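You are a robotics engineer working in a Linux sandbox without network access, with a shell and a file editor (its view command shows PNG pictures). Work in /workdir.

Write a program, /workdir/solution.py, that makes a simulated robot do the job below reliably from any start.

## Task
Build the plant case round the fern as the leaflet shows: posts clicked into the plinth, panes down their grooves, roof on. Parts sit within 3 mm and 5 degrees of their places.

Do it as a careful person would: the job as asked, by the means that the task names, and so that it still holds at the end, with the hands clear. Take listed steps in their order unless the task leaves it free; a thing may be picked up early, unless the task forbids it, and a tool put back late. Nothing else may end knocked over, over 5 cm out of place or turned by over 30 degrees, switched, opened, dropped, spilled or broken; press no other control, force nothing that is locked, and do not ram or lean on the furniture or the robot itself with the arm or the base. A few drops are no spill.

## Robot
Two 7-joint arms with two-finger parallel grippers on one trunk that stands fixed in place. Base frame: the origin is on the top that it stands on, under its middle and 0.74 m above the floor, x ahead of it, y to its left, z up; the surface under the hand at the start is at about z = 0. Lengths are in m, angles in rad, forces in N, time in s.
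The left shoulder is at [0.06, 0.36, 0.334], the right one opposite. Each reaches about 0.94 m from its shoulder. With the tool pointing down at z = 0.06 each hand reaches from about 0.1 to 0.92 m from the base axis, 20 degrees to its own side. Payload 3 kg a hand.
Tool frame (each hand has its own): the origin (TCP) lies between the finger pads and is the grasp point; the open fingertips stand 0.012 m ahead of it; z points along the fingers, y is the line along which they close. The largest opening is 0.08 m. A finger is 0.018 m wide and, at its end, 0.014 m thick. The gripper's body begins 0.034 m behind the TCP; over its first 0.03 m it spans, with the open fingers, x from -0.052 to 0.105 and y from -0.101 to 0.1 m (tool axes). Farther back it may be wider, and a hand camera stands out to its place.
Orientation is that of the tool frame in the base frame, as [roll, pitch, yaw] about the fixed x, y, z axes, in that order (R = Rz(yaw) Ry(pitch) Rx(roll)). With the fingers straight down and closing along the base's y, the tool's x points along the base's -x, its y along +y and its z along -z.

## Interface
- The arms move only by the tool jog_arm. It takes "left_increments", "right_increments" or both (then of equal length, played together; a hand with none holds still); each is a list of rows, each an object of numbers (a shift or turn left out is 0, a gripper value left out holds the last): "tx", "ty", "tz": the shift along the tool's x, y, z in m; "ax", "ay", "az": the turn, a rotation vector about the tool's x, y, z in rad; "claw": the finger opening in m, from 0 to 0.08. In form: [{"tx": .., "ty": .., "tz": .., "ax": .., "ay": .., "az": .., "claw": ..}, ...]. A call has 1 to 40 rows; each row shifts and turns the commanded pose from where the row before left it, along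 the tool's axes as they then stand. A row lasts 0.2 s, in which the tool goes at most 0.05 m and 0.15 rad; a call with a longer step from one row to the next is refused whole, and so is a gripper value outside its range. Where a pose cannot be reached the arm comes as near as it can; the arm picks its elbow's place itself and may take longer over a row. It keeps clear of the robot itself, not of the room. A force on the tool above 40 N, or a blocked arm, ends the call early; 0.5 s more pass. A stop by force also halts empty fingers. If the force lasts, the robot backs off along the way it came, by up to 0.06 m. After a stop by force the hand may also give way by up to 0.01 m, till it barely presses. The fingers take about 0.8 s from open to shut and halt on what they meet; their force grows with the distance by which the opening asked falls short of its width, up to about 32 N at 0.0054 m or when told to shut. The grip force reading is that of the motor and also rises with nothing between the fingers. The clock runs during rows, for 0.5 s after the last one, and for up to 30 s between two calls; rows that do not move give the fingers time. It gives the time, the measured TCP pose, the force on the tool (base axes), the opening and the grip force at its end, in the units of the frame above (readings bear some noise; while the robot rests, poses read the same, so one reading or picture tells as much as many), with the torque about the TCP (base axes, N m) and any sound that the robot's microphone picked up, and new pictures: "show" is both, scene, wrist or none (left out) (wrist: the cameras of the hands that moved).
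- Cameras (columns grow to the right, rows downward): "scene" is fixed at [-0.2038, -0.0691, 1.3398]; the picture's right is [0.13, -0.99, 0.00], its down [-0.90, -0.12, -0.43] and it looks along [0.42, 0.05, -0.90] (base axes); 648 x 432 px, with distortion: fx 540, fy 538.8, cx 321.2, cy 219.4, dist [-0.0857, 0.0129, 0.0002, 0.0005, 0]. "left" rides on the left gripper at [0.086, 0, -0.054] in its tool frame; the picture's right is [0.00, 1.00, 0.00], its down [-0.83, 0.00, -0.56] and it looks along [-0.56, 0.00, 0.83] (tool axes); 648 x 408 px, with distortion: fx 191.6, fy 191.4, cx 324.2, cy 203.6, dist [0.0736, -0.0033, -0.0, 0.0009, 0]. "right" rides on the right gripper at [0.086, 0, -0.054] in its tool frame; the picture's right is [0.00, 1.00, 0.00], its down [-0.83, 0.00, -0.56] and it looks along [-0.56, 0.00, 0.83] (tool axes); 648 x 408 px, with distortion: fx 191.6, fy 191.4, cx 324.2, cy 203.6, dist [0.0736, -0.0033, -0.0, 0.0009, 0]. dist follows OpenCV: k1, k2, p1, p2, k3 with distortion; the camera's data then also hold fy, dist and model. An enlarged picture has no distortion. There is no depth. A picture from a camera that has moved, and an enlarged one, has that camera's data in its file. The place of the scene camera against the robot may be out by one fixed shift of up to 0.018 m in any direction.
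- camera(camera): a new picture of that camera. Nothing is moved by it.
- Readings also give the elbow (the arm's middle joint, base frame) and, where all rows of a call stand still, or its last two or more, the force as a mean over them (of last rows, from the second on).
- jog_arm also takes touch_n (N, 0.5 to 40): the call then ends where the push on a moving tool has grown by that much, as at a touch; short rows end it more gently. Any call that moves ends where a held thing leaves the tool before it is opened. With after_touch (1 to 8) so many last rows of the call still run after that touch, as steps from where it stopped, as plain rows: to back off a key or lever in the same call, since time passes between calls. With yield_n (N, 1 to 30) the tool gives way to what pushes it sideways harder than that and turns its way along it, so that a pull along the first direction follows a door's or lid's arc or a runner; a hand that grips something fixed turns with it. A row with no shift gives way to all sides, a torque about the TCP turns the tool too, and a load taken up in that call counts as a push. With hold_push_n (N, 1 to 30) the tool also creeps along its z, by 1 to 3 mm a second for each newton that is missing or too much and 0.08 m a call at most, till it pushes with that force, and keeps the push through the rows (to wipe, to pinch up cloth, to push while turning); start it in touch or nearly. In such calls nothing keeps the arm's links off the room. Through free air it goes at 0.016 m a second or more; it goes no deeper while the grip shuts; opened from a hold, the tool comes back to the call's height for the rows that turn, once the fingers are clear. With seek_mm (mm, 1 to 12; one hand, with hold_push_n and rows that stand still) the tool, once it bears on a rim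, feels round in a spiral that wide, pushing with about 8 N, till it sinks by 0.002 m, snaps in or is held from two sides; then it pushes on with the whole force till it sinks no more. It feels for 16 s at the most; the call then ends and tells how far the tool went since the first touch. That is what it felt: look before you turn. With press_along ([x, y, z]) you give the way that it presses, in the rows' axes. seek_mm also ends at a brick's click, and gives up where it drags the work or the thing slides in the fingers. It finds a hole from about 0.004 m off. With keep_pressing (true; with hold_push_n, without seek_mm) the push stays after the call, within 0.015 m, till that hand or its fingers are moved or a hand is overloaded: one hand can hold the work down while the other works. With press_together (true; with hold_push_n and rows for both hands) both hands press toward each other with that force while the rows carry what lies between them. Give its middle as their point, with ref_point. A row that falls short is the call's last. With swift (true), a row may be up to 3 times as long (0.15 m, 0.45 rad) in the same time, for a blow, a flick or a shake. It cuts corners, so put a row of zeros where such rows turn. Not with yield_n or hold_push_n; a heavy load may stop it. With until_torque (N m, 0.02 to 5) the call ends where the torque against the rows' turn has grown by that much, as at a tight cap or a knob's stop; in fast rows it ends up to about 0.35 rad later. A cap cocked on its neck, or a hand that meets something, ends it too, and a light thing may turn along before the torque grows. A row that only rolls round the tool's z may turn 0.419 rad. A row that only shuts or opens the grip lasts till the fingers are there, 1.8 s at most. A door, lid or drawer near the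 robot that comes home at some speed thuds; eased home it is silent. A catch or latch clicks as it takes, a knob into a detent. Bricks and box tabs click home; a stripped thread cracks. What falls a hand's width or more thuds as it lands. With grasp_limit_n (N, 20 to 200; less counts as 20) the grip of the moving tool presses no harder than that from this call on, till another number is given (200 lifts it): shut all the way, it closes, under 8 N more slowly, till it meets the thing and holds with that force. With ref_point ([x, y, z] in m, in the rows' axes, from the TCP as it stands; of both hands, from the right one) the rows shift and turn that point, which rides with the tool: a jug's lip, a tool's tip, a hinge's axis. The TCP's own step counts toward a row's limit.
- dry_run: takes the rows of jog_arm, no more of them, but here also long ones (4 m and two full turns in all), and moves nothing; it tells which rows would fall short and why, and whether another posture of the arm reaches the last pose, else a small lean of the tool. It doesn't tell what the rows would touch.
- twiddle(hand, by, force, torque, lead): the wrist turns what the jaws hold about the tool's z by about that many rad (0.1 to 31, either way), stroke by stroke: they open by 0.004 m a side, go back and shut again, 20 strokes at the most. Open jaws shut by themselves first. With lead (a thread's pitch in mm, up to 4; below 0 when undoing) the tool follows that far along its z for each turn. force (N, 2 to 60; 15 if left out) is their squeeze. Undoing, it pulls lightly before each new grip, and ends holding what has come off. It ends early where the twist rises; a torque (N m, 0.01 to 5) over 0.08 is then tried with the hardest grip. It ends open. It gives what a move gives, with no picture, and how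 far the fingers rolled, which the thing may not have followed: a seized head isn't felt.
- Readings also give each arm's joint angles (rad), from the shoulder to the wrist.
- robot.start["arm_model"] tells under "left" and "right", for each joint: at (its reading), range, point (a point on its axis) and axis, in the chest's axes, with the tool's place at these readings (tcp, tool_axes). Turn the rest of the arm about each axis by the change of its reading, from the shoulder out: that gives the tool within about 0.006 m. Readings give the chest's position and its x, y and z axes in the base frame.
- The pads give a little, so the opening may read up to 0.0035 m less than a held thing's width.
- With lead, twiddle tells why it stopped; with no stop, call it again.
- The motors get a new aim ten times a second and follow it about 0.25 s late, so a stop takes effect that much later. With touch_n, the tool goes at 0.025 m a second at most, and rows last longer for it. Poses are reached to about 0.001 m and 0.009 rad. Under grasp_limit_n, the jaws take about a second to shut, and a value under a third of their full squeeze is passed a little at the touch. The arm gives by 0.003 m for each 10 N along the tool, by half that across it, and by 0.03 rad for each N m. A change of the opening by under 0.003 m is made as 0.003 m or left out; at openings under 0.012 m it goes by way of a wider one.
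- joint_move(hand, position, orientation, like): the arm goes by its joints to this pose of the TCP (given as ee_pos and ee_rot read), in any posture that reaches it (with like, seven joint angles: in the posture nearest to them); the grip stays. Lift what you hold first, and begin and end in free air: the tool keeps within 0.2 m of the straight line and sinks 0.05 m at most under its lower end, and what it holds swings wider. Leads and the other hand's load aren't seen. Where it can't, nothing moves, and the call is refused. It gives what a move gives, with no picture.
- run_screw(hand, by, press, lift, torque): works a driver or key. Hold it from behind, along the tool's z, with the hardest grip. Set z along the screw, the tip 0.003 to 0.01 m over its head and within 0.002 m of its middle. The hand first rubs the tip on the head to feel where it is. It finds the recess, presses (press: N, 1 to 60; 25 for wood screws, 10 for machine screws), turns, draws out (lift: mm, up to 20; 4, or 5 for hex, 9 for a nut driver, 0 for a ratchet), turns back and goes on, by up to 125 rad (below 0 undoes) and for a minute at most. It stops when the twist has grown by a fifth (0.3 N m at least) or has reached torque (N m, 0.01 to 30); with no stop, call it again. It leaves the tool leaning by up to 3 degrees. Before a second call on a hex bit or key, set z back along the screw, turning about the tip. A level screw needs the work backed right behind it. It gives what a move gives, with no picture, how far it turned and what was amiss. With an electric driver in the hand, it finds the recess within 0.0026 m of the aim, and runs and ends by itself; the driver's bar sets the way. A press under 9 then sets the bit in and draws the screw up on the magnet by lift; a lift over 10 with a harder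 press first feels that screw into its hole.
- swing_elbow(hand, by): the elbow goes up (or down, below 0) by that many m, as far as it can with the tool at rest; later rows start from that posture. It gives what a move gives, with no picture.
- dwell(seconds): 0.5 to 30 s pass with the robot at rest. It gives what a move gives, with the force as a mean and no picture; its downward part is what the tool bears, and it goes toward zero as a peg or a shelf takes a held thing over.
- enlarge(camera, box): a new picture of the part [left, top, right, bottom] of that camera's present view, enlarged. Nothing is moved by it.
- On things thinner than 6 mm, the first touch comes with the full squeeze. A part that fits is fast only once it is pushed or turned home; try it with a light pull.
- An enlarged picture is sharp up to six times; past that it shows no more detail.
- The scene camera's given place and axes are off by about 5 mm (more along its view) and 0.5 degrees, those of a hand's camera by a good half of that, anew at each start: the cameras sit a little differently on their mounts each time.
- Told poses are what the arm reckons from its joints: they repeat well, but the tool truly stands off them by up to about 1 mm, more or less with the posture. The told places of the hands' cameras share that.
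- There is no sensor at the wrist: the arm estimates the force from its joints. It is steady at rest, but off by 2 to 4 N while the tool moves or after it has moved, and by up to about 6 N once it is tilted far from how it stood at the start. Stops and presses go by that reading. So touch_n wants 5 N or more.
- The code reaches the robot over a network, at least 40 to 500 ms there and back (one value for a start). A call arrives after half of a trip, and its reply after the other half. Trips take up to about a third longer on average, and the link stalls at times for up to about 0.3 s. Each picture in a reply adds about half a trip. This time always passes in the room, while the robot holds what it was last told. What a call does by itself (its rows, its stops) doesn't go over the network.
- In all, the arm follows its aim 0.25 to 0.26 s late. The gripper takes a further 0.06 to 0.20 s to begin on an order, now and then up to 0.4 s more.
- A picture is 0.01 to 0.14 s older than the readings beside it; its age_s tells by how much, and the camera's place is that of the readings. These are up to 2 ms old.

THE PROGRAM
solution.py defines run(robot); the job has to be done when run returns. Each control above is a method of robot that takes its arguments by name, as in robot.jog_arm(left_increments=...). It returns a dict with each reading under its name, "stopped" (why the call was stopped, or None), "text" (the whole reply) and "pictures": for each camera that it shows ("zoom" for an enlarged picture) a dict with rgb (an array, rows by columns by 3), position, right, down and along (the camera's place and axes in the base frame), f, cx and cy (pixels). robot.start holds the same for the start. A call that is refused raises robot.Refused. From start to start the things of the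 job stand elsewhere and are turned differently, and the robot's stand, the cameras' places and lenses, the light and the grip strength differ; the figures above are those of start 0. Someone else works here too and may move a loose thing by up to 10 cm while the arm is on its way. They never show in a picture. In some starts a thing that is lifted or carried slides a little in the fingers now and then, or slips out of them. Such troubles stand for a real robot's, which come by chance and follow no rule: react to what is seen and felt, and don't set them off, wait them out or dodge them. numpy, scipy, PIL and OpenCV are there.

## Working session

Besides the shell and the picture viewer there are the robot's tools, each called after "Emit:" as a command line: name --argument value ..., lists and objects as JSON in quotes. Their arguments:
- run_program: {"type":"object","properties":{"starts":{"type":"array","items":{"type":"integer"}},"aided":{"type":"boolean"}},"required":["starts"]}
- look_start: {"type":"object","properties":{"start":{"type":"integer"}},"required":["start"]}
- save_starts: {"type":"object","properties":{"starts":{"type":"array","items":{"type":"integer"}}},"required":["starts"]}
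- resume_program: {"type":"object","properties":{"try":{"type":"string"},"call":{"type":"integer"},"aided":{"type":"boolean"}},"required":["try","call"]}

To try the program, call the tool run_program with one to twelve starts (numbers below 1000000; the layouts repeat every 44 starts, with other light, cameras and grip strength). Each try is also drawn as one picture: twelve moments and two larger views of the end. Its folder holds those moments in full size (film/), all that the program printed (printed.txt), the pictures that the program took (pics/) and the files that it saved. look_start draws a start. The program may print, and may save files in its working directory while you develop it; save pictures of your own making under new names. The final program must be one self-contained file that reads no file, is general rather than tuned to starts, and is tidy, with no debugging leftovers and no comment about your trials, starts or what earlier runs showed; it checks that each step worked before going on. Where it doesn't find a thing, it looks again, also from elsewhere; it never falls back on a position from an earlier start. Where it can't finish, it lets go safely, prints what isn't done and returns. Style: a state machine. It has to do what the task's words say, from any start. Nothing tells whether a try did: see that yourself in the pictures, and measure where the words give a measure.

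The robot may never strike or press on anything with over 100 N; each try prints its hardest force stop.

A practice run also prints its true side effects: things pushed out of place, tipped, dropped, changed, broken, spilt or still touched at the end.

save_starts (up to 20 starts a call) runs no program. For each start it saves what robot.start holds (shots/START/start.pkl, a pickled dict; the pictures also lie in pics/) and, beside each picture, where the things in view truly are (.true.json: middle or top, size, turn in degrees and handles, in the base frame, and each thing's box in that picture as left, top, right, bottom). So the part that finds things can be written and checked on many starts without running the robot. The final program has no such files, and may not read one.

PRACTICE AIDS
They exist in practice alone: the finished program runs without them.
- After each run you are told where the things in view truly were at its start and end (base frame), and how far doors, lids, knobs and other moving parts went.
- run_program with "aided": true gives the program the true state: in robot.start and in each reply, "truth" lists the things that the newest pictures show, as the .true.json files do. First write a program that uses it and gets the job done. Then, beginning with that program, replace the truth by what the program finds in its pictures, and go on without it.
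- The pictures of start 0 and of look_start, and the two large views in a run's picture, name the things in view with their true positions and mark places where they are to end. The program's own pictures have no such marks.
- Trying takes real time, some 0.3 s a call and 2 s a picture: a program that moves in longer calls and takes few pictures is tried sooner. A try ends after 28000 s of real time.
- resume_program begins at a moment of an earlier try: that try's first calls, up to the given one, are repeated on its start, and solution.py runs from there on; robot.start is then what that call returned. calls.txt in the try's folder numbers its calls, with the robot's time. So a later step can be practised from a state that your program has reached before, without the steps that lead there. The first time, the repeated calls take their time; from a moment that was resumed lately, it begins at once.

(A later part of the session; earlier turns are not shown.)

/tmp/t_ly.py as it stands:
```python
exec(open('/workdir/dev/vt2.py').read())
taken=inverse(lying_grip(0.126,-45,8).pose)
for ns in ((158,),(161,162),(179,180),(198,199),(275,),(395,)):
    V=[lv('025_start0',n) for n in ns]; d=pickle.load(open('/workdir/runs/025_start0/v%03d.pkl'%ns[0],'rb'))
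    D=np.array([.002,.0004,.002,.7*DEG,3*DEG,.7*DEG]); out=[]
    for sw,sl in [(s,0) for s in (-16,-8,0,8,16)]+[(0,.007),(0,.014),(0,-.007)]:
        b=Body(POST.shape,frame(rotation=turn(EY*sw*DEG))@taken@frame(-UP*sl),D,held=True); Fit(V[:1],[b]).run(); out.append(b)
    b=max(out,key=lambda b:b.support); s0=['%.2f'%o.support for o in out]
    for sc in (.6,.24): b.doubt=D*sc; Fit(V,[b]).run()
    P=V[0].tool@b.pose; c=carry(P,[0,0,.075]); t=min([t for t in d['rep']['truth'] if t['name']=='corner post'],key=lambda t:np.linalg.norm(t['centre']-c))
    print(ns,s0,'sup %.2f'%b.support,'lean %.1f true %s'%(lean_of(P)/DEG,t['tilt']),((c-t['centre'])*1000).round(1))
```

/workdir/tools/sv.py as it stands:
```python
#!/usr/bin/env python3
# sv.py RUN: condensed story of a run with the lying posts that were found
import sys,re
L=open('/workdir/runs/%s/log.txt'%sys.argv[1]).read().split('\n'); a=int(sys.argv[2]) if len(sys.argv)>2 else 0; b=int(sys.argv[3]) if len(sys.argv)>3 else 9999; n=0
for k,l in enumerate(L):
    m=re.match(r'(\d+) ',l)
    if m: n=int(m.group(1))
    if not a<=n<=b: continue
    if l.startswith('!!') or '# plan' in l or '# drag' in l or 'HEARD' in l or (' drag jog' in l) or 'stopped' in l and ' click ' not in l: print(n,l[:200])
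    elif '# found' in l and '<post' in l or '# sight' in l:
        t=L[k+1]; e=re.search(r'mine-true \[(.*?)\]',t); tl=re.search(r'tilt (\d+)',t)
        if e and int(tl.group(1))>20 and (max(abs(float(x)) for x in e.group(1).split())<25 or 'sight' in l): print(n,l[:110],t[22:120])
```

```bash
cd /workdir && cat dev/m2b_find.py; cat dev/fake2.py; cat dev/vt2.py | head -40; cat dev/t_ly.py
```

```text
# ---------------------------------------------------------------- finding things by their colours

GREEN, CLAY, LEAF, BRASS, WARM, DARK, PAPER, WEIGHT = range(8)
CELL = 0.003
CARVE = 0.1             # green counts by its harmonic mean, so one view that misses it carves it away
BROOD = 300             # so many poses are improved side by side
BENCH = np.array([[-0.26, -0.72], [0.78, 0.75]])


def ramp(value, low, high):
    return np.clip((value - low) / (high - low), 0, 1)


def colour_layers(view):
    """How much each pixel looks like each material, and what the pixel counts for."""
    level = np.log(cv2.GaussianBlur(view.rgb, (0, 0), 0.7) + 10)
    level -= np.median(level[::4, ::4].reshape(-1, 3), 0)
    red, blue, light = level[..., 0] - level[..., 1], level[..., 2] - level[..., 1], level[..., 1]
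    grid = np.mgrid[2:view.size[0]:4, 2:view.size[1]:4].T
    rays = cv2.undistortPoints(((grid - view.centre) / view.focal).reshape(-1, 1, 2), np.eye(3), view.lens)[:, 0]
    camera = inverse(view.tool) @ view.camera
    free = ~view.gripper.hides(camera[:3, 3], carry(camera, np.c_[rays, np.ones(len(rays))]))
    weight = cv2.resize(cv2.erode(free.reshape(grid.shape[:2]).astype(np.float32), None), tuple(view.size))
    layers = [ramp(-red - 0.65 * blue - 0.14 * np.minimum(light, 0), 0.07, 0.17) * ramp(blue, -0.45, -0.3),
              ramp(red, 0.22, 0.34) * ramp(blue, -0.6, -0.4),
              ramp(-red, 0.1, 0.25) * ramp(-blue, 0.2, 0.35),
              ramp(-blue, 0.3, 0.55) * ramp(red, -0.05, 0.05),
              ramp(red - blue, -0.08, 0.25),
              ramp(-light, 0.3, 1.0),
              ramp(light - cv2.GaussianBlur(light, (0, 0), 25), 0.0, 0.2) * ramp(red - blue, 0.25, 0.15),
              weight]
    return np.dstack(layers).astype(np.float32)


def full_score(marks):
    return 255 * np.maximum(marks[:, 4], 0).sum()


class Survey:
    """Several wide views, projected onto level sheets above the bench, on which things are sought by their marks."""

    def __init__(self, views):
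        self.views, self.layers, self.sheets = views, [colour_layers(view) for view in views], {}
        for layers in self.layers:
            layers[..., GREEN] = 1 / (layers[..., GREEN] + CARVE)
            layers[..., :WEIGHT] *= layers[..., WEIGHT:]
        self.grid = np.moveaxis(np.mgrid[BENCH[0, 0]:BENCH[1, 0]:CELL, BENCH[0, 1]:BENCH[1, 1]:CELL], 0, 2)

    def sheet(self, level):
        if level not in self.sheets:
            points = np.dstack([self.grid, np.full(self.grid.shape[:2], level * 0.005)]).astype(np.float32)
            total = 0
            for view, layers in zip(self.views, self.layers):
                local = carry(inverse(view.camera).astype(np.float32), points)
                pixels = view.pixels(local)
                nearness = (0.3 / np.linalg.norm(local, axis=2, keepdims=True)) ** 2
                total = total + np.dstack([pick_pixels(half, pixels) for half in np.dsplit(layers, 2)]) * nearness
            sheet = np.moveaxis(total / (total[..., WEIGHT:] + 0.03), 2, 0).astype(np.float32, order="C")
            sheet[GREEN] = 1 / (sheet[GREEN] + (1 - sheet[WEIGHT]) * 2) - CARVE
            self.sheets[level] = np.round(np.clip(sheet[:WEIGHT], 0, 1) * 255).astype(np.uint8)
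        return self.sheets[level]

    def nearest_views(self, point):
        views = [view for view in self.views if view.covers(view.pixels(carry(inverse(view.camera), point)), 20)]
        return sorted(views, key=lambda view: np.linalg.norm(view.camera[:3, 3] - point))[:3]

    def score(self, marks, pose):
        """How well the marks show at one pose."""
        total = 0.0
        for point, (material, weight) in zip(carry(pose, marks[:, :3]), marks[:, 3:]):
            i, j = np.clip(np.round((point[:2] - BENCH[0]) / CELL).astype(int), 0, np.array(self.grid.shape[:2]) - 1)
            total += weight * self.sheet(round(point[2] / 0.005))[int(material)][i, j]
        return total / full_score(marks)

    def find(self, marks, rests, count=1, taken=()):
        """The best (score, pose) pairs for marks (x, y, z, material, weight) among the rests, anywhere on the bench."""
        border = 45
        rows, columns = np.array(self.grid.shape[:2]) - 2 * border
        best, which = np.full((rows, columns), -np.inf, np.float32), np.zeros((rows, columns), int)
        for k, rest in enumerate(rests):
            score = np.zeros((rows, columns), np.float32)
            for (x, y, z), (material, weight) in zip(carry(rest, marks[:, :3]), marks[:, 3:]):
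                i, j = border + round(x / CELL), border + round(y / CELL)
                sheet = self.sheet(round(z / 0.005))[int(material)]
                score += np.multiply(sheet[i:i + rows, j:j + columns], weight, dtype=np.float32)
            which[score > best] = k
            best = np.maximum(best, score)
        places = np.dstack([self.grid[border:-border, border:-border], np.zeros((rows, columns))])
        if len(taken):
            best[block_distance(places + 0.001 * UP, taken) <= 0] = -np.inf
        found = []
        for _ in range(count if rests else 0):
            at = np.unravel_index(np.argmax(best), best.shape)
            found.append((best[at] / full_score(marks), shifted(rests[which[at]], places[at])))
            best[np.linalg.norm(places - places[at], axis=2) < 0.03] = -np.inf
        return found


class Greenery:
    """How green each cell is in the space that a survey shows between two heights, but for the blocks that are taken."""

    def __init__(self, survey, low, high, taken):
        levels = range(round(low / 0.005), round(high / 0.005))
        green = np.dstack([survey.sheet(level)[GREEN] for level in levels]).astype(np.float32) / 255
        self.origin, self.step = np.r_[BENCH[0], levels[0] * 0.005], np.array([CELL, CELL, 0.005])
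        fine, coarse, wide = (gaussian_filter(green, blur / self.step) for blur in (0.0015, 0.004, 0.012))
        for cells in np.array_split(np.argwhere((fine > 0.1) & (np.abs(fine - wide) > 0.02)), 100):
            hidden = tuple(cells[block_distance(self.origin + cells * self.step, taken) < 0].T)
            fine[hidden] = coarse[hidden] = 0
        self.points = self.origin + np.argwhere(fine - wide > 0.35) * self.step
        self.blurred, self.sharp = np.pad(coarse - wide, 1), np.pad(fine, 1)
        self.random = np.random.default_rng(0)

    def scores(self, green, marks, poses):
        points = (poses[:, :3, :3] @ marks[:, :3].T + poses[:, :3, 3:]).transpose(0, 2, 1)
        cells = np.clip(np.round((points - self.origin) / self.step).astype(int) + 1, 0, np.array(green.shape) - 1)
        return green[tuple(cells.T)].T @ marks[:, 4] * 255 / full_score(marks)

    def throws(self, marks, count):
        """Poses at random, each with one of its marks on a green cell."""
        poses = np.tile(np.eye(4), (count, 1, 1))
        poses[:, :3, :3] = Rotation.random(count, self.random).as_matrix()
        on = self.random.choice(marks[marks[:, 4] > 0, :3], count)
        poses[:, :3, 3] = self.random.choice(self.points, count) - (poses[:, :3, :3] @ on[..., None])[..., 0]
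        return poses

    def breed(self, marks, poses):
        """Improves the best of the poses by ever smaller random steps, and returns (score, pose) pairs."""
        poses = poses[np.argsort(-self.scores(self.blurred, marks, poses))[:BROOD]]
        for size in np.geomspace(1, 0.08, 24):
            steps = np.tile(np.eye(4), (BROOD * 16, 1, 1))
            steps[:, :3, :3] = turn(self.random.normal(size=(len(steps), 3)) * 0.2 * size)
            pivots = self.random.choice(marks[:, :3], len(steps))
            steps[:, :3, 3] = pivots - (steps[:, :3, :3] @ pivots[..., None])[..., 0]
            steps[:, :3, 3] += self.random.normal(size=pivots.shape) * 0.008 * size
            steps[::16] = np.eye(4)
            poses = np.repeat(poses, 16, 0) @ steps
            scores = self.scores(self.blurred if size > 0.2 else self.sharp, marks, poses).reshape(BROOD, 16)
            poses = poses[np.arange(BROOD) * 16 + scores.argmax(1)]
        return list(zip(scores.max(1), poses))

    def find(self, marks, count):
        """The best (score, pose) pairs for the marks, each in a place of its own."""
        bred = [pair for _ in range(12) for pair in self.breed(marks, self.throws(marks, 30000))]
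        middle, found = marks[:, :3].mean(0), []
        while bred and len(found) < count:
            found.append(max(bred, key=lambda pair: pair[0]))
            place = carry(found[-1][1], middle)
            bred = [(score, pose) for score, pose in bred if np.linalg.norm(carry(pose, middle) - place) > 0.025]
        return found


def spots(material, weight, points):
    """Marks at these points that share one weight."""
    return np.array([(*point, material, weight / len(points)) for point in points])


def round_about(radius, z, count=8, x=0.0, y=0.0):
    return [(x + radius * np.cos(a), y + radius * np.sin(a), z) for a in np.arange(count) * 2 * np.pi / count]


def turned(rest, period, step):
    return [upright((0, 0, 0), yaw * DEG) @ rest for yaw in np.arange(0, period, step)]


PLINTH_MARKS = np.vstack([
    spots(WARM, 1, round_about(0.0273, 0.029, 12)),
    spots(WARM, -1, round_about(0.04, PLINTH_TOP) + [(0.06 * a, 0.045 * b, PLINTH_TOP) for a, b in CORNERS]),
    spots(DARK, 1, [(*SOCKET * corner, PLINTH_TOP) for corner in CORNERS]),
    spots(DARK, -1, [(*(SOCKET - back) * corner, PLINTH_TOP) for corner in CORNERS for back in 0.016 * np.eye(2)])])
FERN_MARKS = np.vstack([
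    spots(CLAY, 2, [point for z in (0.008, 0.022, 0.036) for point in round_about(0.016, z, 6)]),
    spots(CLAY, -1.5, round_about(0.04, 0.025) + [(0, 0, -0.02), (0, 0, 0.075)]),
    spots(LEAF, 1, [(0, 0, z) for z in (0.07, 0.08, 0.09)])])
POST_MARKS = np.vstack([
    spots(GREEN, 1, [(0, 0, z) for z in (0.03, 0.06, 0.09, 0.12)]),
    spots(GREEN, 1, round_about(0.006, 0.148, 4)),
    spots(GREEN, -1.5, round_about(0.021, 0.148) + round_about(0.021, 0.1, 4) + [(0, 0, 0.175)])])
GREEN_MIDDLE = (POST_HEIGHT + PEG_HEIGHT) / 2
POST_OUTLINE = np.array(        # as seen from any side: along from that middle, aside, and what green there counts for
    [(along, side * aside, weight) for along, side in product(np.linspace(-0.064, 0.064, 9), (-1, 1))
     for aside, weight in ((0.003, 1), (0.008, 1), (0.014, -1))]
    + [(side * along, aside, -1) for side, along, aside in product((-1, 1), (0.072, 0.078), (-0.004, 0.004))])
ROOF_MARKS = np.vstack([
    spots(GREEN, 2, [(x, 0.067 * b, 0.011) for x in np.linspace(-0.085, 0.085, 5) for b in (-1, 1)]
          + [(0.087 * a, y, 0.011) for y in (-0.035, 0, 0.035) for a in (-1, 1)]),
    spots(GREEN, -2, [(x, y * b, 0.011) for x in (-0.05, 0, 0.05) for y in (0.045, 0.084) for b in (-1, 1)]
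          + [(x * a, y, 0.011) for y in (-0.03, 0.03) for x in (0.062, 0.104) for a in (-1, 1)]),
    spots(BRASS, 1, round_about(0.004, 0.066, 4))])
LEAFLET_HALF, LEAFLET_SLOPE = 0.21, 0.51
LEAFLET_MARKS = np.vstack([
    spots(PAPER, 1, [(0.004, y, 0.008) for y in np.linspace(-0.13, 0.13, 9)]),
    spots(PAPER, -1, [(-0.012, y, 0.0) for y in np.linspace(-0.13, 0.13, 9)])])
LEAFLET_ENDS = np.vstack([
    spots(PAPER, inside, [(0.004 + LEAFLET_SLOPE * z, side * (LEAFLET_HALF - inside * off), z)
                          for side, off, z in product((-1, 1), (0.005, 0.011), np.linspace(0.01, 0.13, 5))])
    for inside in (1, -1)])


def rail_marks(half):
    rail = np.linspace(-half + 0.01, half - 0.01, 7)
    return np.vstack([spots(GREEN, 1, [(x, 0, 0.127) for x in rail]),
                      spots(GREEN, -0.7, [(x, y, 0.131) for x in rail[1::2] for y in (-0.013, 0.013)])])


def pane_marks(half):
    return np.vstack([
        rail_marks(half),
        spots(GREEN, 1, [(side * (half - 0.005), 0, z) for side in (-1, 1) for z in (0.04, 0.07, 0.1)]),
        spots(GREEN, -0.7, [(side * (half + 0.008), 0, z) for side in (-1, 1) for z in (0.1, 0.127)]),
        spots(GREEN, -0.3, [(side * (half - 0.01) / 3, 0, 0.07) for side in (-1, 0, 1)])])


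def frame_marks(half):
    """The four bars of a pane's frame, for a search among all poses."""
    def ring(inset, count):
        corners = [((half - inset) * a, 0, (PANE_HEIGHT / 2 - inset) * b + PANE_HEIGHT / 2) for a, b in CORNERS]
        return np.linspace(corners, np.roll(corners, 1, 0), count, endpoint=False).reshape(-1, 3)
    return np.vstack([spots(GREEN, 1, ring(0.0045, 7)), spots(GREEN, -0.4, ring(-0.009, 3)), spots(GREEN, -0.4, ring(0.024, 2))])
import pickle,time,sys,json
for m in ('m0_head','m1_motion','m2_vision','m2b_find','m3_parts','m4_job'): exec(open('/workdir/dev/%s.py'%m).read())
np.set_printoptions(precision=3,suppress=True,linewidth=170)
from types import SimpleNamespace as NS
def TRACE(*a): pass
NM={'potted button fern':FERN,'corner post':POST,'hipped roof':ROOF,'long pane':LONG_PANE,'short pane':SHORT_PANE}
def truth(i):
    th={}
    for c in ['scene','left','right']:
        for t in json.load(open(f'/workdir/shots/{i}/pics/000_{c}.true.json'))['things']:
            th.setdefault(t['name'],{})[tuple(t['centre'])]=t
    return {k:list(v.values()) for k,v in th.items()}
def fakejob(i):
    j=Job(NS(start=pickle.load(open(f'/workdir/shots/{i}/start.pkl','rb')))); th=truth(i); j.th=th
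    for a in j.arms: j.reply[a.hand+'_joint angles']=PARKED.tolist()
    tp=lambda t: upright([*t['centre'][:2],t['foot_top_z'][0]],t['yaw']*DEG)
    j.plinth=Body(plinth_shape(),tp(th['slate plinth'][0])); l=th['case leaflet'][0]['centre']
    j.leaflet=leaflet_blocks(l[0]-.093,l[1],LEAFLET_HALF+.02); b=th['long pane']; j.row=np.array([max(t["centre"][0] for t in b)-.0825,b[0]["centre"][1]])
    for n,k in NM.items():
        for t in th.get(n,[]):
            pose=tp(t)
            if k is FERN and t['tilt']>30: pose=upright(t['centre'],(t['yaw']-90)*DEG)@frame(rotation=turn(EY*t['tilt']*DEG))@frame(-EZ*.0505)
            j.loose.append(Part(k,pose))
    r=j.row; j.note_boards(); j.row=r
    return j
def snapjob(run,n=None,view=None):
    import glob
    d='/workdir/runs/%s/'%run; S=pickle.load(open(d+'s%03d.pkl'%n if n else sorted(glob.glob(d+'s[0-9]*.pkl'))[-1],'rb'))
    j=Job(NS(start=pickle.load(open(d+'start.pkl','rb')))); j.reply={**j.reply,**S['last']}
    if view: j.reply={**j.reply,**pickle.load(open(d+'v%03d.pkl'%view,'rb'))['rep']}
    j.plinth=Body(plinth_shape(),S['plinth']); j.leaflet,j.row,j.racks,j.boards=S['leaflet'],S['row'],S['racks'],S['boards']
    K=[KIND[k] for k in S['names']] if 'names' in S else KINDS
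    j.loose=[Part(K[k],p) for k,p in S['loose']]
    for k,s,p in S['built']: b=Part(K[k],p); b.seat=K[k].seats[s]; j.built.append(b)
    for a,(m,aim) in zip(j.arms,S['arms']): a.mount,a.aim=m,aim
    return j
KIND={k.name:k for k in KINDS}
def setq(j,arm,q):
    p=arm.chain.pose(q); j.reply={**j.reply,arm.hand+'_joint angles':list(q),arm.hand+'_ee_pos':p[:3,3],arm.hand+'_ee_rot':Rotation.from_matrix(p[:3,:3]).as_euler('xyz')}; arm.aim=p
def viewjob(run,n):
    j=fakejob(int(run.split('start')[1])%44); d=pickle.load(open('/workdir/runs/%s/v%03d.pkl'%(run,n),'rb')); st=d['state']; j.reply={**j.reply,**d['rep']}
    j.plinth.pose=st['plinth']; j.loose=[Part(KIND[k],p) for k,p in st['loose']]
    for k,s in st['built']: b=Part(KIND[k],j.plinth.pose@s); b.seat=[t for t in KIND[k].seats if np.allclose(s,t)][0]; j.built.append(b)
    for a in j.arms: a.aim=a.pose
    return j
exec(open('/workdir/dev/vt.py').read())
for m in ('m3_parts',): exec(open('/workdir/dev/%s.py'%m).read())
KIND={k.name:k for k in KINDS}
def lv(run,n):
    p='/workdir/runs/%s/v%03d.pkl'%(run,n); v=loadv(p); v.state=pickle.load(open(p,'rb'))['state']; v.n=n; return v
def lvs(run,label=None):
    out=[]
    for p in sorted(glob.glob('/workdir/runs/%s/v*.pkl'%run)):
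        d=pickle.load(open(p,'rb'))
        if label is None or d['label'] in label: out.append(lv(run,int(p[-7:-4])))
    return out
def logged(run,n,scale=1):
    v=lv(run,n); im=cv2.resize(v.rgb[:,:,::-1].astype(np.uint8),None,fx=scale,fy=scale,interpolation=cv2.INTER_CUBIC)
    for k in range(n,n+3):
        try: F=pickle.load(open('/workdir/runs/%s/f%03d.pkl'%(run,k),'rb'))
        except FileNotFoundError: continue
        hit=False
        for m,px,g in F:
            if m==n:
                hit=True
                for p,s in zip(px,g):
                    q=np.round((p+.5)*scale-.5).astype(int); im[q[1],q[0]]=im[q[1],q[0]+1]=(0,255,255) if s>.4 else (255,0,255)
        if hit: break
    cv2.putText(im,'%s %d %s'%(run,n,v.label),(4,14),0,.45,(255,255,0)); return im
exec(open('/workdir/dev/vt2.py').read())
def FIT(f): LAST[0]=f; return f
LAST=[0]; import re
rng=np.random.default_rng(1); ims=[]
runs='025_start0 025_start2 026_start0 027_start0 028_start15 028_start17 028_start19 028_start21 028_start23 028_start25 028_start27 028_start29 029_start19 029_start21 029_start23 029_start25 029_start29 032_start30'.split()
for run in runs:
    ns=[int(m.group(1)) for m in re.finditer(r'^(\d+) sight (?:enlarge|camera)',open('/workdir/runs/%s/log.txt'%run).read(),re.M)]
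    prev=None; done=0
    for n in ns:
        v=lv(run,n); st=v.state['part']
        if st and st[0]=='post' and lean_of(st[1])>.6:
            if prev and n-prev.n==2 and done<3:
                done+=1; v.arm.mount=prev.arm.mount
                T=[t for t in v.rep.get('truth',[]) if t['name']=='corner post' and t['tilt']>30]
                if T:
                    c=np.array(T[0]['centre']); out=[]
                    for k in range(3):
                        p=Part(POST,st[1]); p.floors=(0,BOARD) if T[0]["tilt"]!=90 else (BOARD,) if c[2]>.014 else (0,)
                        if k: p.pose=upright(p.middle+rng.normal(size=3)*[.007,.007,.004],rng.normal()*6*DEG)@frame(-p.middle)@p.pose
                        p.locate([prev,v],p.guesses()); e=(p.middle-c)*1000; ax=p.pose[:3,2]; s=unit(np.cross(UP,ax))
                        out.append('%5.1f %4.1f %4.1f s%.2f a%.0f'%(e@ax,e@s,e[2],p.support,np.arctan2(ax[1],ax[0])/DEG))
                    print(run,n,*out,'tilt',T[0]['tilt'],sep='   ')
            prev=v
```

```bash
cd /workdir && cat dev/m0_head.py && sed -n 1,130p dev/m1_motion.py
```

```text
"""Builds the plant case round the fern: fern, four posts, long panes, short panes, roof."""
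from collections import Counter, deque
from contextlib import suppress
from dataclasses import dataclass
from functools import lru_cache, partial
from itertools import islice, product

import cv2
import numpy as np
from scipy.ndimage import gaussian_filter
from scipy.sparse.csgraph import dijkstra
from scipy.spatial.distance import cdist
from scipy.spatial.transform import Rotation

UP = np.array([0.0, 0.0, 1.0])
EX, EY, EZ = np.eye(3)
DEG = np.pi / 180


class Trouble(Exception):
    """A step did not work; the state machine looks again and tries anew."""


class NoWay(Trouble):
    """An arm has no free way to a posture; it has touched nothing."""


# ---------------------------------------------------------------- frames

def turn(vector):
    return Rotation.from_rotvec(vector).as_matrix()


def turn_of(matrix):
    return Rotation.from_matrix(matrix).as_rotvec()


def frame(position=(0, 0, 0), rotation=np.eye(3)):
    out = np.eye(4)
    out[:3, :3], out[:3, 3] = rotation, position
    return out


def upright(position, yaw=0.0):
    return frame(position, turn(UP * yaw))


def shifted(pose, by):
    return frame(pose[:3, 3] + by, pose[:3, :3])


def carry(pose, points):
    return np.asarray(points) @ pose[:3, :3].T + pose[:3, 3]


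def inverse(pose):
    return frame(-pose[:3, :3].T @ pose[:3, 3], pose[:3, :3].T)


def between(a, b, share):
    spin = turn_of(b[:3, :3] @ a[:3, :3].T)
    return frame(a[:3, 3] + share * (b[:3, 3] - a[:3, 3]), turn(spin * share) @ a[:3, :3])


def gap(a, b):
    """Distance and angle between two poses."""
    return np.linalg.norm(a[:3, 3] - b[:3, 3]), np.linalg.norm(turn_of(a[:3, :3] @ b[:3, :3].T))


def yaw_of(pose):
    return np.arctan2(pose[1, 0], pose[0, 0])


def lean_of(pose):
    return np.arccos(np.clip(pose[2, 2], -1, 1))


def unit(vector):
    return vector / np.linalg.norm(vector, axis=-1, keepdims=True)


def wrap(angle, period=2 * np.pi):
    return (angle + period / 2) % period - period / 2


def hand_down(position, yaw=0.0, tilt=0.0):
    """Fingers down, closing along y turned by yaw; a tilt lifts the camera's side."""
    return frame(position, turn(UP * yaw) @ np.diag([-1.0, 1.0, -1.0]) @ turn(EY * tilt))


# ---------------------------------------------------------------- kinematics and planning

SIDE_LIMIT = 0.68       # the arms keep within this of the middle, on either side
JOINT_MARGIN = np.array([0.06, 0.06, 0.06, 0.03, 0.06, 0.06, 0.06])
HOME = np.array([0.0, -0.5, 0.0, 2.3, 0.0, 1.3, 0.0])
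PARKED = np.array([0.0, -0.7, 0.0, 1.7, 0.0, 1.5, 0.0])
NO_LOAD = np.zeros((0, 4))
BALL = 0.016            # a load is covered by balls of this radius
BOARD = 0.009
MOST_SLIDE = 0.028      # a held part may hang lower than it was taken by this much


def block(pose, half, top, bottom=0.0, radius=0.0):
    """An upright obstacle: a rectangle, rounded by a radius, between two heights."""
    return [pose[0, 3], pose[1, 3], yaw_of(pose), half[0], half[1], radius, bottom, top]


CAMERA_MAST = [block(frame(), (0.09, 0.035), 0.13, radius=0.02),
               block(frame([-0.06, 0, 0]), (0.04, 0.015), 0.4, radius=0.02),
               block(frame([-0.13, 0, 0]), (0.06, 0.015), 1.0, radius=0.02),
               block(frame(), (0.2, 0.15), 1.4, 1.0)]
ROUND_MAST = block(frame(), (0.09, 0.035), 0.3, radius=0.08)       # the robot may refuse to go so near
BEHIND = block(frame([-0.45, 0, 0]), (0.3, 1.0), 0.36)      # no camera sees there, so no hand goes there


def block_distance(points, blocks):
    """Distance of points (..., 3) from the nearest of the blocks."""
    x, y, yaw, half_x, half_y, radius, bottom, top = np.array(blocks).T
    dx, dy, z = points[..., :1] - x, points[..., 1:2] - y, points[..., 2:]
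    along = np.abs(dx * np.cos(yaw) + dy * np.sin(yaw)) - half_x
    across = np.abs(dy * np.cos(yaw) - dx * np.sin(yaw)) - half_y
    side = np.hypot(np.maximum(along, 0), np.maximum(across, 0)) - radius
    height = np.maximum(z - top, bottom - z)
    inside = np.minimum(np.maximum(side + np.minimum(np.maximum(along, across), 0), height), 0)
    return (np.hypot(np.maximum(side, 0), np.maximum(height, 0)) + inside).min(-1)


def hand_balls(opening):
    """Balls (x, y, z, radius) in the tool frame that cover the gripper; the first four are the fingers."""
    balls = [(0, side * (opening / 2 + out), z, radius) for out, z, radius in ((0.006, 0.003, 0.01), (0.015, -0.02, 0.014))
             for side in (-1, 1)]
    balls += [(0, y, z, 0.025) for y in np.linspace(-0.08, 0.08, 7) for z in (-0.056, -0.09, -0.125)]
    balls += [(x, y, -0.042, 0.009) for x in (-0.012, 0.012) for y in np.linspace(-0.094, 0.094, 11)]
    balls += [(0.086, 0, -0.06, 0.022), (0.05, 0, -0.08, 0.014), (-0.037, 0, -0.072, 0.025), (0, 0, -0.145, 0.048)]
    return np.array(balls)


class Chain:
    """Kinematics of one arm, for many postures at once."""

    def __init__(self, start, hand):
        model = start["arm_model"][hand]
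        chest = frame(start["chest position"], np.array(start["chest axes"]).T)
        self.zero = np.array(model["at"])
        self.low, self.high = np.array(model["range"]).T + [JOINT_MARGIN, -JOINT_MARGIN]
        self.points = carry(chest, model["point"])
        self.axes = unit(np.array(model["axis"]) @ chest[:3, :3].T)
        self.tool = frame(carry(chest, model["tcp"]), turn(turn_of(chest[:3, :3] @ np.array(model["tool_axes"]).T)))
        self.skew = np.array([np.cross(np.eye(3), axis) for axis in self.axes])
        shoulder, _, upper, elbow, wrist, _, flange = self.points
        forearm = self.axes[4] * np.sign(self.axes[4] @ (wrist - elbow))
        balls = [(2, shoulder + share * (upper - shoulder), 0.065) for share in (0.55, 0.8)]
        balls += [(2, elbow + side * 0.05 * self.axes[3], 0.07) for side in (-1, 1)]
        balls += [(4, wrist - back * forearm, 0.065) for back in (0.36, 0.28, 0.2)]
        balls += [(4, wrist - back * forearm + side * 0.06 * self.axes[5], 0.055)
                  for back in (0.12, 0.0) for side in (-1, 1)]
        balls += [(5, wrist, 0.06)] + [(5, flange - back * self.tool[:3, 2], 0.045) for back in (0.02, 0.08, 0.135)]
        self.ball_link, self.ball_at, self.ball_radius = (np.array(column) for column in zip(*balls))
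        self.column = block(frame(shoulder), (0, 0), shoulder[2] + 0.07, radius=0.101)

    def links(self, q):
        """How each link is turned and shifted against the model's own posture."""
        rot, shift = np.eye(3)[None], np.zeros((1, 3))
        rots, shifts = [], []
        for k, skew in enumerate(self.skew):
            angle = (q[:, k] - self.zero[k])[:, None, None]
            joint = np.eye(3) + np.sin(angle) * skew + (1 - np.cos(angle)) * (skew @ skew)
            shift = shift + (rot @ (self.points[k] - joint @ self.points[k])[..., None])[..., 0]
            rot = rot @ joint
            rots.append(rot)
            shifts.append(shift)
        return np.stack(rots, 1), np.stack(shifts, 1)

    def forward(self, q):
        """Tool poses and Jacobians."""
        rots, shifts = self.links(q)
        poses = np.tile(np.eye(4), (len(q), 1, 1))
        poses[:, :3, :3] = rots[:, 6] @ self.tool[:3, :3]
        poses[:, :3, 3] = rots[:, 6] @ self.tool[:3, 3] + shifts[:, 6]
        axes = (rots @ self.axes[..., None])[..., 0]
        levers = poses[:, None, :3, 3] - (rots @ self.points[..., None])[..., 0] - shifts
        return poses, np.concatenate([np.cross(axes, levers), axes], 2).transpose(0, 2, 1)

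    def pose(self, q):
        return self.forward(q[None])[0][0]

    def solve(self, q, goals, rounds, bounded=True):
        """Least joint motion from q to the goals: the postures, and which of them got there."""
        q = q.copy()
        for _ in range(rounds + 1):
            poses, jacobian = self.forward(q)
            error = np.hstack([goals[..., :3, 3] - poses[:, :3, 3],
                               turn_of(goals[..., :3, :3] @ poses[:, :3, :3].transpose(0, 2, 1))])
            step = self.least_step(jacobian, error)
            if bounded:
                free = ~(((q <= self.low) & (step < 0)) | ((q >= self.high) & (step > 0)))
                step = self.least_step(jacobian * free[:, None], error)
            q += step / np.maximum(1, np.abs(step).max(1, keepdims=True) / 0.5)
            if bounded:
                q = np.clip(q, self.low, self.high)
        return q, np.linalg.norm(error, axis=1) < 1e-3

    @staticmethod
    def least_step(jacobian, error):
        transposed = jacobian.transpose(0, 2, 1)
        return (transposed @ np.linalg.solve(jacobian @ transposed + 1e-4 * np.eye(6), error[..., None]))[..., 0]

    def balls(self, q, on_tool):
        """Middles (postures, balls, 3) and radii of the arm's balls, then of those on the tool."""
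        link = np.r_[self.ball_link, np.full(len(on_tool), 6)]
        at = np.vstack([self.ball_at, carry(self.tool, on_tool[:, :3])])
        rots, shifts = self.links(q)
        return (rots[:, link] @ at[..., None])[..., 0] + shifts[:, link], np.r_[self.ball_radius, on_tool[:, 3]]

    def untwisted(self, q):
        """The shoulder holds the upper arm in the same place in two ways: takes the one that is twisted less."""
        mirrored = q * [1, -1, 1, 1, 1, 1, 1]
        mirrored[:, [0, 2]] = wrap(q[:, [0, 2]] + np.pi)
        return np.where(np.abs(q[:, [0, 2]]).sum(1, keepdims=True) > np.pi, np.clip(mirrored, self.low, self.high), q)
```

```bash
cd /workdir && ls runs | tail -30; python3 tools/sv.py 049_start3109 0 400 | head -120
```

```text
045_start3030
045_start3031
045_start3032
045_start3033
046_start3025
047_start3026
048_start4060
048_start4061
048_start4062
048_start4063
048_start4064
048_start4065
048_start4066
048_start4067
048_start4068
048_start4069
048_start4070
048_start4071
049_start3095
049_start3100
049_start3101
049_start3102
049_start3103
049_start3104
049_start3105
049_start3106
049_start3107
049_start3108
049_start3109
049_start3110
0 !! {'kind': 'post', 'nth': 1, 'frac': 0.13775210255487813}
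31   # plan fern left 3.5424 [ 0.  0. 42.] rot [180. -65. 180.]
54 54 enter jog left t 103.2 [0.418, 0.0931, 0.0644] [3.14, -1.131, -1.868] F [1.1, 0.6, 0.9] o 0.0545 {'touch_n': 6, 'e': '-0.3 -0.6 2.9'} stopped in row 8 (left hand): the force on the tool changed by 
61   # plan post left 1.7645 [  0.   0. 124.] rot [180. -40. 180.]
82 82 click jog left t 150.0 [0.4971, 0.031, 0.131] [-3.138, -0.69, -0.033] F [-5.5, 2.9, -1.8] o 0.018 {'touch_n': 18, 'e': '-1.5 -0.1 10.7'} stopped in row 8 (left hand): the force on the tool changed 
86   # plan post left 2.6521 [  0.   0. 124.] rot [180. -40. 180.]
97 !! dropped by the test
117   # found 0.8223 <post [304.  351.2  26.7] rot [ -5.85  85.47 104.79] sup 0.33/0> [0.279, 0.421, 0.035] yaw 22.0 tilt 85 mine-true [-1.4  0.2 -2.4] yaw 104.8 tilt 85.5
117   # found 0.6025 <post [303.7 351.1  27.1] rot [ -6.16  85.61 104.4 ] sup 0.33/0> [0.279, 0.421, 0.035] yaw 22.0 tilt 85 mine-true [-1.6  0.1 -2.2] yaw 104.4 tilt 85.6
117   # found 0.5088 <post [273.9 497.7  36. ] rot [178.64 -85.64 -99.81] sup 0.20/0> [0.279, 0.421, 0.035] yaw 22.0 tilt 85 mine-true [-19.6   3.3  -4.7] yaw -99.8 tilt 94.4
117 !! forced drag
117 !! no arm can take the post
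138   # found 0.8267 <post [307.  353.   26.4] rot [  3.76  84.87 115.61] sup 0.29/0> [0.279, 0.421, 0.035] yaw 22.0 tilt 85 mine-true [ 0.2  1.4 -1.9] yaw 115.6 tilt 84.9
138   # found 0.5886 <post [303.9 358.6  18.3] rot [  0.82  89.79 112.45] sup 0.27/0> [0.279, 0.421, 0.035] yaw 22.0 tilt 85 mine-true [ -2.7   7.3 -16.5] yaw 112.4 tilt 89.8
138   # plan post right 2.6319 [  0.   0. 124.] rot [180. -40. 180.]
157 157 click jog right t 286.4 [0.3405, 0.1565, 0.1311] [3.142, -0.697, 3.11] F [0.5, 0.7, -5.1] o 0.018 {'touch_n': 18, 'e': '0.2 -1.3 11.1'} stopped in row 7 (right hand): the force on the tool changed
161   # plan post left 1.3349 [  0.   0. 124.] rot [180. -40. 180.]
186 186 click jog left t 331.5 [0.3365, 0.0364, 0.1312] [-3.14, -0.689, 1.539] F [1.0, -1.1, -1.2] o 0.018 {'touch_n': 26, 'e': '-0.1 -1.4 14.9'} stopped in row 6 (left hand): the force on the tool change
190 !! no post is to be seen
209   # found 0.8235 <post [304.3 352.8  22.6] rot [ -0.68  84.34 109.9 ] sup 0.27/0> [0.279, 0.421, 0.035] yaw 22.0 tilt 85 mine-true [-0.9  1.7 -5. ] yaw 109.9 tilt 84.3
209   # found 0.6212 <post [304.1 352.9  22. ] rot [ -0.49  84.06 109.98] sup 0.27/0> [0.279, 0.421, 0.035] yaw 22.0 tilt 85 mine-true [-1.   1.8 -5.3] yaw 110.0 tilt 84.1
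209 !! no post is to be seen
229   # found 0.8016 <post [300.3 363.2  18.1] rot [-86.19  89.49  23.41] sup 0.35/0> [0.279, 0.421, 0.035] yaw 22.0 tilt 85 mine-true [ -3.9  12.9 -16.9] yaw 23.4 tilt 90.0
229 !! no post is to be seen
249   # found 0.8157 <post [302.  360.3  17.5] rot [-53.98  89.5   56.21] sup 0.31/0> [0.279, 0.421, 0.035] yaw 22.0 tilt 85 mine-true [ -2.8   9.7 -17.1] yaw 56.2 tilt 89.7
249   # found 0.5586 <post [302.1 360.   17.5] rot [-56.68  89.52  53.5 ] sup 0.31/0> [0.279, 0.421, 0.035] yaw 22.0 tilt 85 mine-true [ -2.8   9.4 -17.1] yaw 53.5 tilt 89.7
249 !! no post is to be seen
269   # found 0.8416 <post [305.8 352.8  30.5] rot [ -1.2   87.43 110.4 ] sup 0.31/0> [0.279, 0.421, 0.035] yaw 22.0 tilt 85 mine-true [-0.8  1.4 -1.1] yaw 110.4 tilt 87.4
269   # found 0.5512 <post [305.7 352.9  28.9] rot [ -0.88  86.66 110.69] sup 0.32/0> [0.279, 0.421, 0.035] yaw 22.0 tilt 85 mine-true [-0.8  1.6 -1.7] yaw 110.7 tilt 86.7
269   # plan post left 16.5697 [11.  0. 80.] rot [  0. -90.   0.]
277   # sight <post [310.5 352.5  19.1] rot [ -0.   -89.79 -70.27] sup 0.41/0> [0.279, 0.421, 0.035] yaw 22.0 tilt 85 mine-true [  6.2   2.1 -15.7] yaw -70.3 tilt 89.8
277 !! the post has to be taken in another way
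278 278 drag jog right t 533.5 [0.3923, -0.3599, 0.7924] [-3.14, 0.639, -3.138] F [2.5, 1.6, 0.6] o 0.0559 {'e': '-0.1 0.1 -0.1'}  
284   # drag <post [310.5 352.5  19.1] rot [ -0.   -89.79 -70.27] sup 0.41/0> [293.8 399.1  48.2] rot [ 180.      0.   -160.27] [319.6 302.5  48.2] rot [ 180.      0.   -160.27]
285 285 drag jog right t 550.0 [0.2947, 0.3984, 0.0579] [-3.141, 0.002, -2.793] F [-0.3, 0.8, 0.9] o 0.0559 {'touch_n': 8, 'e': '0.9 -0.7 9.7'} stopped in row 8 (right hand): the force on the tool changed
286 286 drag jog right t 554.8 [0.3192, 0.3026, 0.0286] [-3.14, 0.002, -2.793] F [0.1, 0.9, -1.5] o 0.0559 {'touch_n': 12, 'e': '-0.4 0.1 -29.3'}  
287 287 drag jog right t 556.6 [0.3187, 0.3034, 0.0478] [-3.14, 0.002, -2.793] F [1.0, 1.4, -1.5] o 0.0559 {'e': '-0.5 0.8 -0.8'}  
287 !! the post lay badly for a grip
308   # found 0.5980 <post [276.1 282.5  17.9] rot [-113.24   89.94  -24.61] sup 0.39/0> [0.282, 0.357, 0.025] yaw 26.0 tilt 85 mine-true [-4.1  0.5 -7.1] yaw -24.6 tilt 90.0
308   # found 0.4974 <post [280.  446.5  17.8] rot [-36.82 -89.92 125.48] sup 0.38/0> [0.282, 0.357, 0.025] yaw 26.0 tilt 85 mine-true [-3.8 14.5 -7.1] yaw 125.5 tilt 89.9
309 309 drag jog right t 622.9 [0.2818, -0.175, 0.3478] [3.142, -0.787, 3.141] F [-0.2, 2.8, -0.8] o 0.0559 {'e': '0.3 0.4 0.2'}  
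310   # drag <post [276.1 282.5  17.9] rot [-180.     89.98  -91.37] sup 0.39/0> [277.3 332.   46.9] rot [180.   -25.   178.63] [298.  318.6  46.9] rot [-180.    -25.   -166.37]
311 311 drag jog right t 629.4 [0.2776, 0.3322, 0.0474] [-3.141, -0.434, 3.114] F [0.7, 2.7, 0.2] o 0.0559 {'touch_n': 8, 'e': '0.3 0.2 0.5'}  
312 312 drag jog right t 631.0 [0.2775, 0.3323, 0.0471] [3.135, -0.435, 3.116] F [1.0, 2.7, -2.5] o 0.0559 {'touch_n': 5, 'e': '8.7 0.1 18.4'} stopped in row 5 (right hand): the force on the tool changed 
313 313 drag jog right t 633.0 [0.2964, 0.3201, 0.0452] [3.126, -0.431, -2.897] F [0.4, 1.3, 0.8] o 0.0559 {'touch_n': 12, 'e': '-1.8 1.5 -1.9'} stopped in row 5 (right hand): the force on the tool change
314 314 drag jog right t 633.8 [0.297, 0.3201, 0.0653] [3.129, -0.431, -2.899] F [0.6, 2.4, -1.7] o 0.0559 {'e': '0.6 0.0 0.1'}  
314 !! the post lay badly for a grip
335   # found 0.6615 <post [311.9 273.   16.9] rot [  2.96  85.63 104.81] sup 0.32/0> [0.295, 0.345, 0.024] yaw 22.0 tilt 87 mine-true [ 1.5  1.2 -1.4] yaw 104.8 tilt 85.6
335   # found 0.5538 <post [311.7 273.1  16.1] rot [  2.38  85.19 104.13] sup 0.32/0> [0.295, 0.345, 0.024] yaw 22.0 tilt 87 mine-true [ 1.5  1.3 -1.6] yaw 104.1 tilt 85.2
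335   # found 0.5224 <post [276.7 406.9  33. ] rot [-176.6   -83.95  -78.28] sup 0.28/0> [0.295, 0.345, 0.024] yaw 22.0 tilt 87 mine-true [  1.2 -10.1   1.1] yaw -78.3 tilt 96.0
335   # plan post right 7.5408 [-5.  0. 28.] rot [-0. 90.  0.]
342   # sight <post [309.2 275.3  17. ] rot [ -0.    88.98 103.85] sup 0.35/0> [0.295, 0.345, 0.024] yaw 22.0 tilt 87 mine-true [-3.7  3.1 -5.6] yaw 103.9 tilt 89.0
346   # plan post right 15.5459 [ -7.8   0.  126. ] rot [180.  45. 180.]
351 351 lay_aside jog right t 724.7 [0.2153, 0.0535, 0.0125] [-3.138, 0.0, -1.573] F [0.3, -0.4, 1.9] o 0.018 {'touch_n': 5, 'e': '0.3 0.5 10.4'} stopped in row 7 (right hand): the force on the tool chang
353 !! the post is laid aside for a new grip
353   # plan post right 15.0012 [ -7.8   0.  126. ] rot [180.  45. 180.]
362   # sight <post [217.5  25.    8.6] rot [-93.35  90.     0.  ] sup 0.62/0> [0.215, 0.098, 0.009] yaw 93.0 tilt 90 mine-true [-1.9  1.9 -0.4] yaw 3.4 tilt 90.0
362 !! the post has to be taken in another way
362   # plan post right 19.9222 [ -8.   0. 110.] rot [180.  52. 180.]
368   # sight <post [217.4  22.6   9.9] rot [-92.97  90.     0.  ] sup 0.61/0> [0.215, 0.098, 0.009] yaw 93.0 tilt 90 mine-true [-1.5 -0.5  0.9] yaw 3.0 tilt 90.0
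372 !! the post cannot be brought to a seat
397 397 click jog right t 821.6 [0.4911, 0.1515, 0.1169] [3.136, 0.906, 3.099] F [2.8, 0.1, 0.7] o 0.0175 {'touch_n': 18, 'e': '0.4 -0.1 11.0'} stopped in row 7 (right hand): the force on the tool changed
```

```bash
cd /workdir && sed -n 1,60p dev/t_4063.py; grep -n "survey" runs/049_start3109/log.txt | head -50 | cut -c1-120; ls runs/049_start3109 | head -100 | tr '\n' ' '
```

```text
exec(open('/workdir/dev/fin.py').read())
run='048_start4063'; j=fakejob(4063%44); L,R=FA('left'),FA('right')
calib(j,[fview(run,n,R) for n in (22,24,27)],R); calib(j,[fview(run,n,L) for n in (34,36,39)],L)
for k,ss in ((FERN,[0]),(POST,[0,2,3])):
    for s in ss: b=Part(k,j.plinth.pose@k.seats[s]); b.seat=k.seats[s]; j.built.append(b)
j.arm=j.arms[0]; ims=[]
for ls,rs,close in (((229,231,233,235),(239,241,243,246),((256,258),(268,270))),((299,302,304,306),(310,312,314,317),((322,324),))):
    S=Survey([fview(run,n,L) for n in ls]+[fview(run,n,R) for n in rs]); j.find_parts(S)
    p=[p for p in j.loose if p.kind is POST][0]; print('survey',p.middle,p.pose[:3,2],p.support,p.flat,[(q.kind.name,q.middle) for q in j.loose if q.kind is ROOF])
    for c in close:
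        views=[fview(run,n,R) for n in c]; p.locate(views,p.guesses(),[q for q in j.loose if q is not p]); f=LAST[0]; j.bed_down(p)
        print(' close',c,p.middle,p.pose[:3,2],p.support,p.flat); ims+=[overlay(f,v) for v in views]
show(ims)
4:3 survey joi right t 5.4 [0.3929, -0.3598, 0.7922] [-3.14, 0.641, -3.14] F [0.3, 2.3, -0.3] o 0.0799 {'e': '0.5 0.2 -0
5:4 survey joi left t 6.7 [0.3402, 0.3295, 0.3399] [3.14, -0.377, -3.136] F [1.9, 0.7, 0.7] o 0.0799 {'e': '0.2 -0.5 -0.
6:5 survey camera {'camera': 'left'} 
7:6 survey joi left t 8.9 [0.4604, 0.2497, 0.36] [3.138, -0.666, 2.794] F [0.7, 0.9, 1.1] o 0.0799 {'e': '0.4 -0.3 0.0'}
8:7 survey camera {'camera': 'left'} 
9:8 survey joi left t 10.9 [0.3295, 0.0597, 0.3395] [3.14, -0.258, 3.141] F [2.1, 1.0, 0.7] o 0.0799 {'e': '-0.5 -0.3 -0
10:9 survey camera {'camera': 'left'} 
11:10 survey joi left t 13.9 [0.3928, 0.3595, 0.7915] [-3.14, 0.644, 3.141] F [-0.2, -1.6, -1.5] o 0.0799 {'e': '0.5 -0.
12:11 survey joi right t 16.9 [0.3405, -0.3295, 0.34] [-3.141, -0.379, -3.14] F [-1.4, 1.9, -2.0] o 0.0799 {'e': '0.5 0.
13:12 survey camera {'camera': 'right'} 
14:13 survey joi right t 19.1 [0.4603, -0.25, 0.3599] [-3.141, -0.663, -2.791] F [-1.7, 1.3, -2.3] o 0.0799 {'e': '0.3 0
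15:14 survey camera {'camera': 'right'} 
16:15 survey joi right t 21.1 [0.3296, -0.0603, 0.3401] [-3.138, -0.259, 3.14] F [-0.2, 1.0, -2.5] o 0.0799 {'e': '-0.4 
17:16 survey camera {'camera': 'right'} 
64:17 survey joi right t 31.5 [0.4173, 0.094, 0.1503] [3.141, 0.0, 2.267] F [-0.2, 2.3, -0.1] o 0.0799 {'e': '0.1 0.0 0.
65:18 survey enlarge {'camera': 'right', 'box': [105, 0, 533, 269]} 
66:19 survey jog right t 35.6 [0.4177, 0.0936, 0.1503] [-3.138, 0.002, -2.091] F [0.3, 0.1, -0.5] o 0.0799 {'e': '0.5 -0
67:20 survey enlarge {'camera': 'right', 'box': [117, 7, 513, 256]} 
68:21 survey jog right t 39.8 [0.4178, 0.0937, 0.1499] [3.141, 0.002, -0.173] F [0.8, 1.0, -0.9] o 0.0799 {'e': '0.6 -0.
69:22 survey enlarge {'camera': 'right', 'box': [124, 22, 492, 254]} 
72:23 survey joi right t 43.5 [0.5765, -0.1201, 0.5025] [-2.82, 0.052, -1.684] F [0.8, 1.5, -0.9] o 0.0799 {'e': '0.4 0.
73:24 survey joi right t 45.6 [0.3911, -0.3595, 0.7928] [3.14, 0.649, -3.141] F [0.7, 1.3, 0.3] o 0.0799 {'e': '-1.3 0.5
74:25 survey joi left t 48.0 [0.5504, 0.1963, 0.4775] [2.824, 0.066, 1.655] F [-0.8, -0.7, -0.1] o 0.0799 {'e': '0.7 -0.
75:26 survey joi left t 51.2 [0.4177, 0.0953, 0.1502] [3.136, 0.0, 0.174] F [0.1, -0.9, -1.1] o 0.0799 {'e': '0.1 0.4 0.
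76:27 survey enlarge {'camera': 'left', 'box': [151, 12, 537, 254]} 
77:28 survey jog left t 55.4 [0.4176, 0.0951, 0.1497] [3.141, 0.0, 2.093] F [0.4, -0.2, 0.5] o 0.0799 {'e': '0.0 0.2 -0.
78:29 survey enlarge {'camera': 'left', 'box': [124, 0, 533, 257]} 
79:30 survey jog left t 59.5 [0.4173, 0.0949, 0.1498] [3.141, -0.002, -2.267] F [-0.1, 0.4, -0.3] o 0.0799 {'e': '-0.3 -
80:31 survey enlarge {'camera': 'left', 'box': [111, 0, 535, 267]} 
230:100 survey joi left t 180.7 [0.3237, 0.3211, 0.3308] [3.142, -0.389, 3.14] F [-0.3, 1.3, -0.2] o 0.0401 {'e': '-0.3 
231:101 survey camera {'camera': 'left'} 
232:102 survey joi left t 182.8 [0.4297, 0.2702, 0.363] [3.138, -0.66, 3.142] F [0.6, 0.7, 1.7] o 0.0401 {'e': '-0.2 -0.
233:103 survey camera {'camera': 'left'} 
234:104 survey joi left t 184.5 [0.3394, 0.046, 0.3503] [3.136, -0.264, -3.138] F [1.4, 0.8, 0.6] o 0.0401 {'e': '0.2 -0
235:105 survey camera {'camera': 'left'} 
236:106 survey joi left t 186.4 [0.2885, 0.2228, 0.3433] [-3.135, -0.784, 3.138] F [2.0, 1.4, -0.4] o 0.0401 {'e': '0.0 
237:107 survey camera {'camera': 'left'} 
238:108 survey joi left t 188.3 [0.4131, 0.2707, 0.5348] [-3.042, -0.07, 3.108] F [0.1, -0.4, -0.5] o 0.0401 {'e': '-0.3
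239:109 survey joi left t 190.5 [0.3927, 0.3594, 0.7923] [-3.141, 0.642, -3.14] F [0.1, -1.4, -1.5] o 0.0401 {'e': '0.4 
240:110 survey joi right t 193.4 [0.3554, -0.3435, 0.3326] [3.138, -0.382, -3.136] F [-0.1, 2.0, -1.3] o 0.0799 {'e': '0
241:111 survey camera {'camera': 'right'} 
242:112 survey joi right t 195.8 [0.4774, -0.247, 0.3561] [3.142, -0.66, -3.138] F [-0.6, 2.6, -2.6] o 0.0799 {'e': '-0.
243:113 survey camera {'camera': 'right'} 
244:114 survey joi right t 197.7 [0.3291, -0.0132, 0.3487] [-3.137, -0.265, 3.14] F [0.6, 1.1, -2.4] o 0.0799 {'e': '0.2
245:115 survey camera {'camera': 'right'} 
246:116 survey joi right t 199.5 [0.2382, -0.1916, 0.3364] [3.133, -0.782, -3.138] F [0.6, 0.4, -2.8] o 0.0799 {'e': '-0
247:117 survey camera {'camera': 'right'} 
313:119 survey joi right t 216.1 [0.3919, -0.242, 0.5306] [3.011, -0.073, -3.091] F [0.6, 1.2, 0.2] o 0.0799 {'e': '0.7 
314:120 survey joi right t 218.4 [0.393, -0.3594, 0.7921] [-3.138, 0.641, -3.138] F [1.8, 1.0, 0.3] o 0.0799 {'e': '0.6 
315:121 survey joi left t 220.6 [0.3701, 0.2769, 0.3362] [3.141, -0.384, 3.14] F [0.7, 0.6, 1.2] o 0.0401 {'e': '-0.0 -0
calls.txt f016.pkl f031.pkl f036.pkl f045.pkl f048.pkl f061.pkl f064.pkl f071.pkl f075.pkl f086.pkl f090.pkl f117.pkl f138.pkl f141.pkl f147.pkl f151.pkl f161.pkl f167.pkl f174.pkl f178.pkl f190.pkl f209.pkl f229.pkl f249.pkl f269.pkl f277.pkl f308.pkl f335.pkl f342.pkl f362.pkl f368.pkl f389.pkl f393.pkl f401.pkl film film.png log.txt pics printed.txt s031.pkl s061.pkl s086.pkl s117.pkl s138.pkl s161.pkl s190.pkl s209.pkl s229.pkl s249.pkl s269.pkl s277.pkl s308.pkl s335.pkl s353.pkl s362.pkl s401.pkl solution.py start.pkl v005.pkl v007.pkl v009.pkl v012.pkl v014.pkl v016.pkl v018.pkl v020.pkl v022.pkl v027.pkl v029.pkl v031.pkl v036.pkl v043.pkl v045.pkl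 v048.pkl v058.pkl v060.pkl v061.pkl v064.pkl v071.pkl v074.pkl v075.pkl v085.pkl v086.pkl v090.pkl v101.pkl v103.pkl v105.pkl v107.pkl v111.pkl v113.pkl v115.pkl v117.pkl v122.pkl v124.pkl v126.pkl v128.pkl v132.pkl v134.pkl v136.pkl 
```

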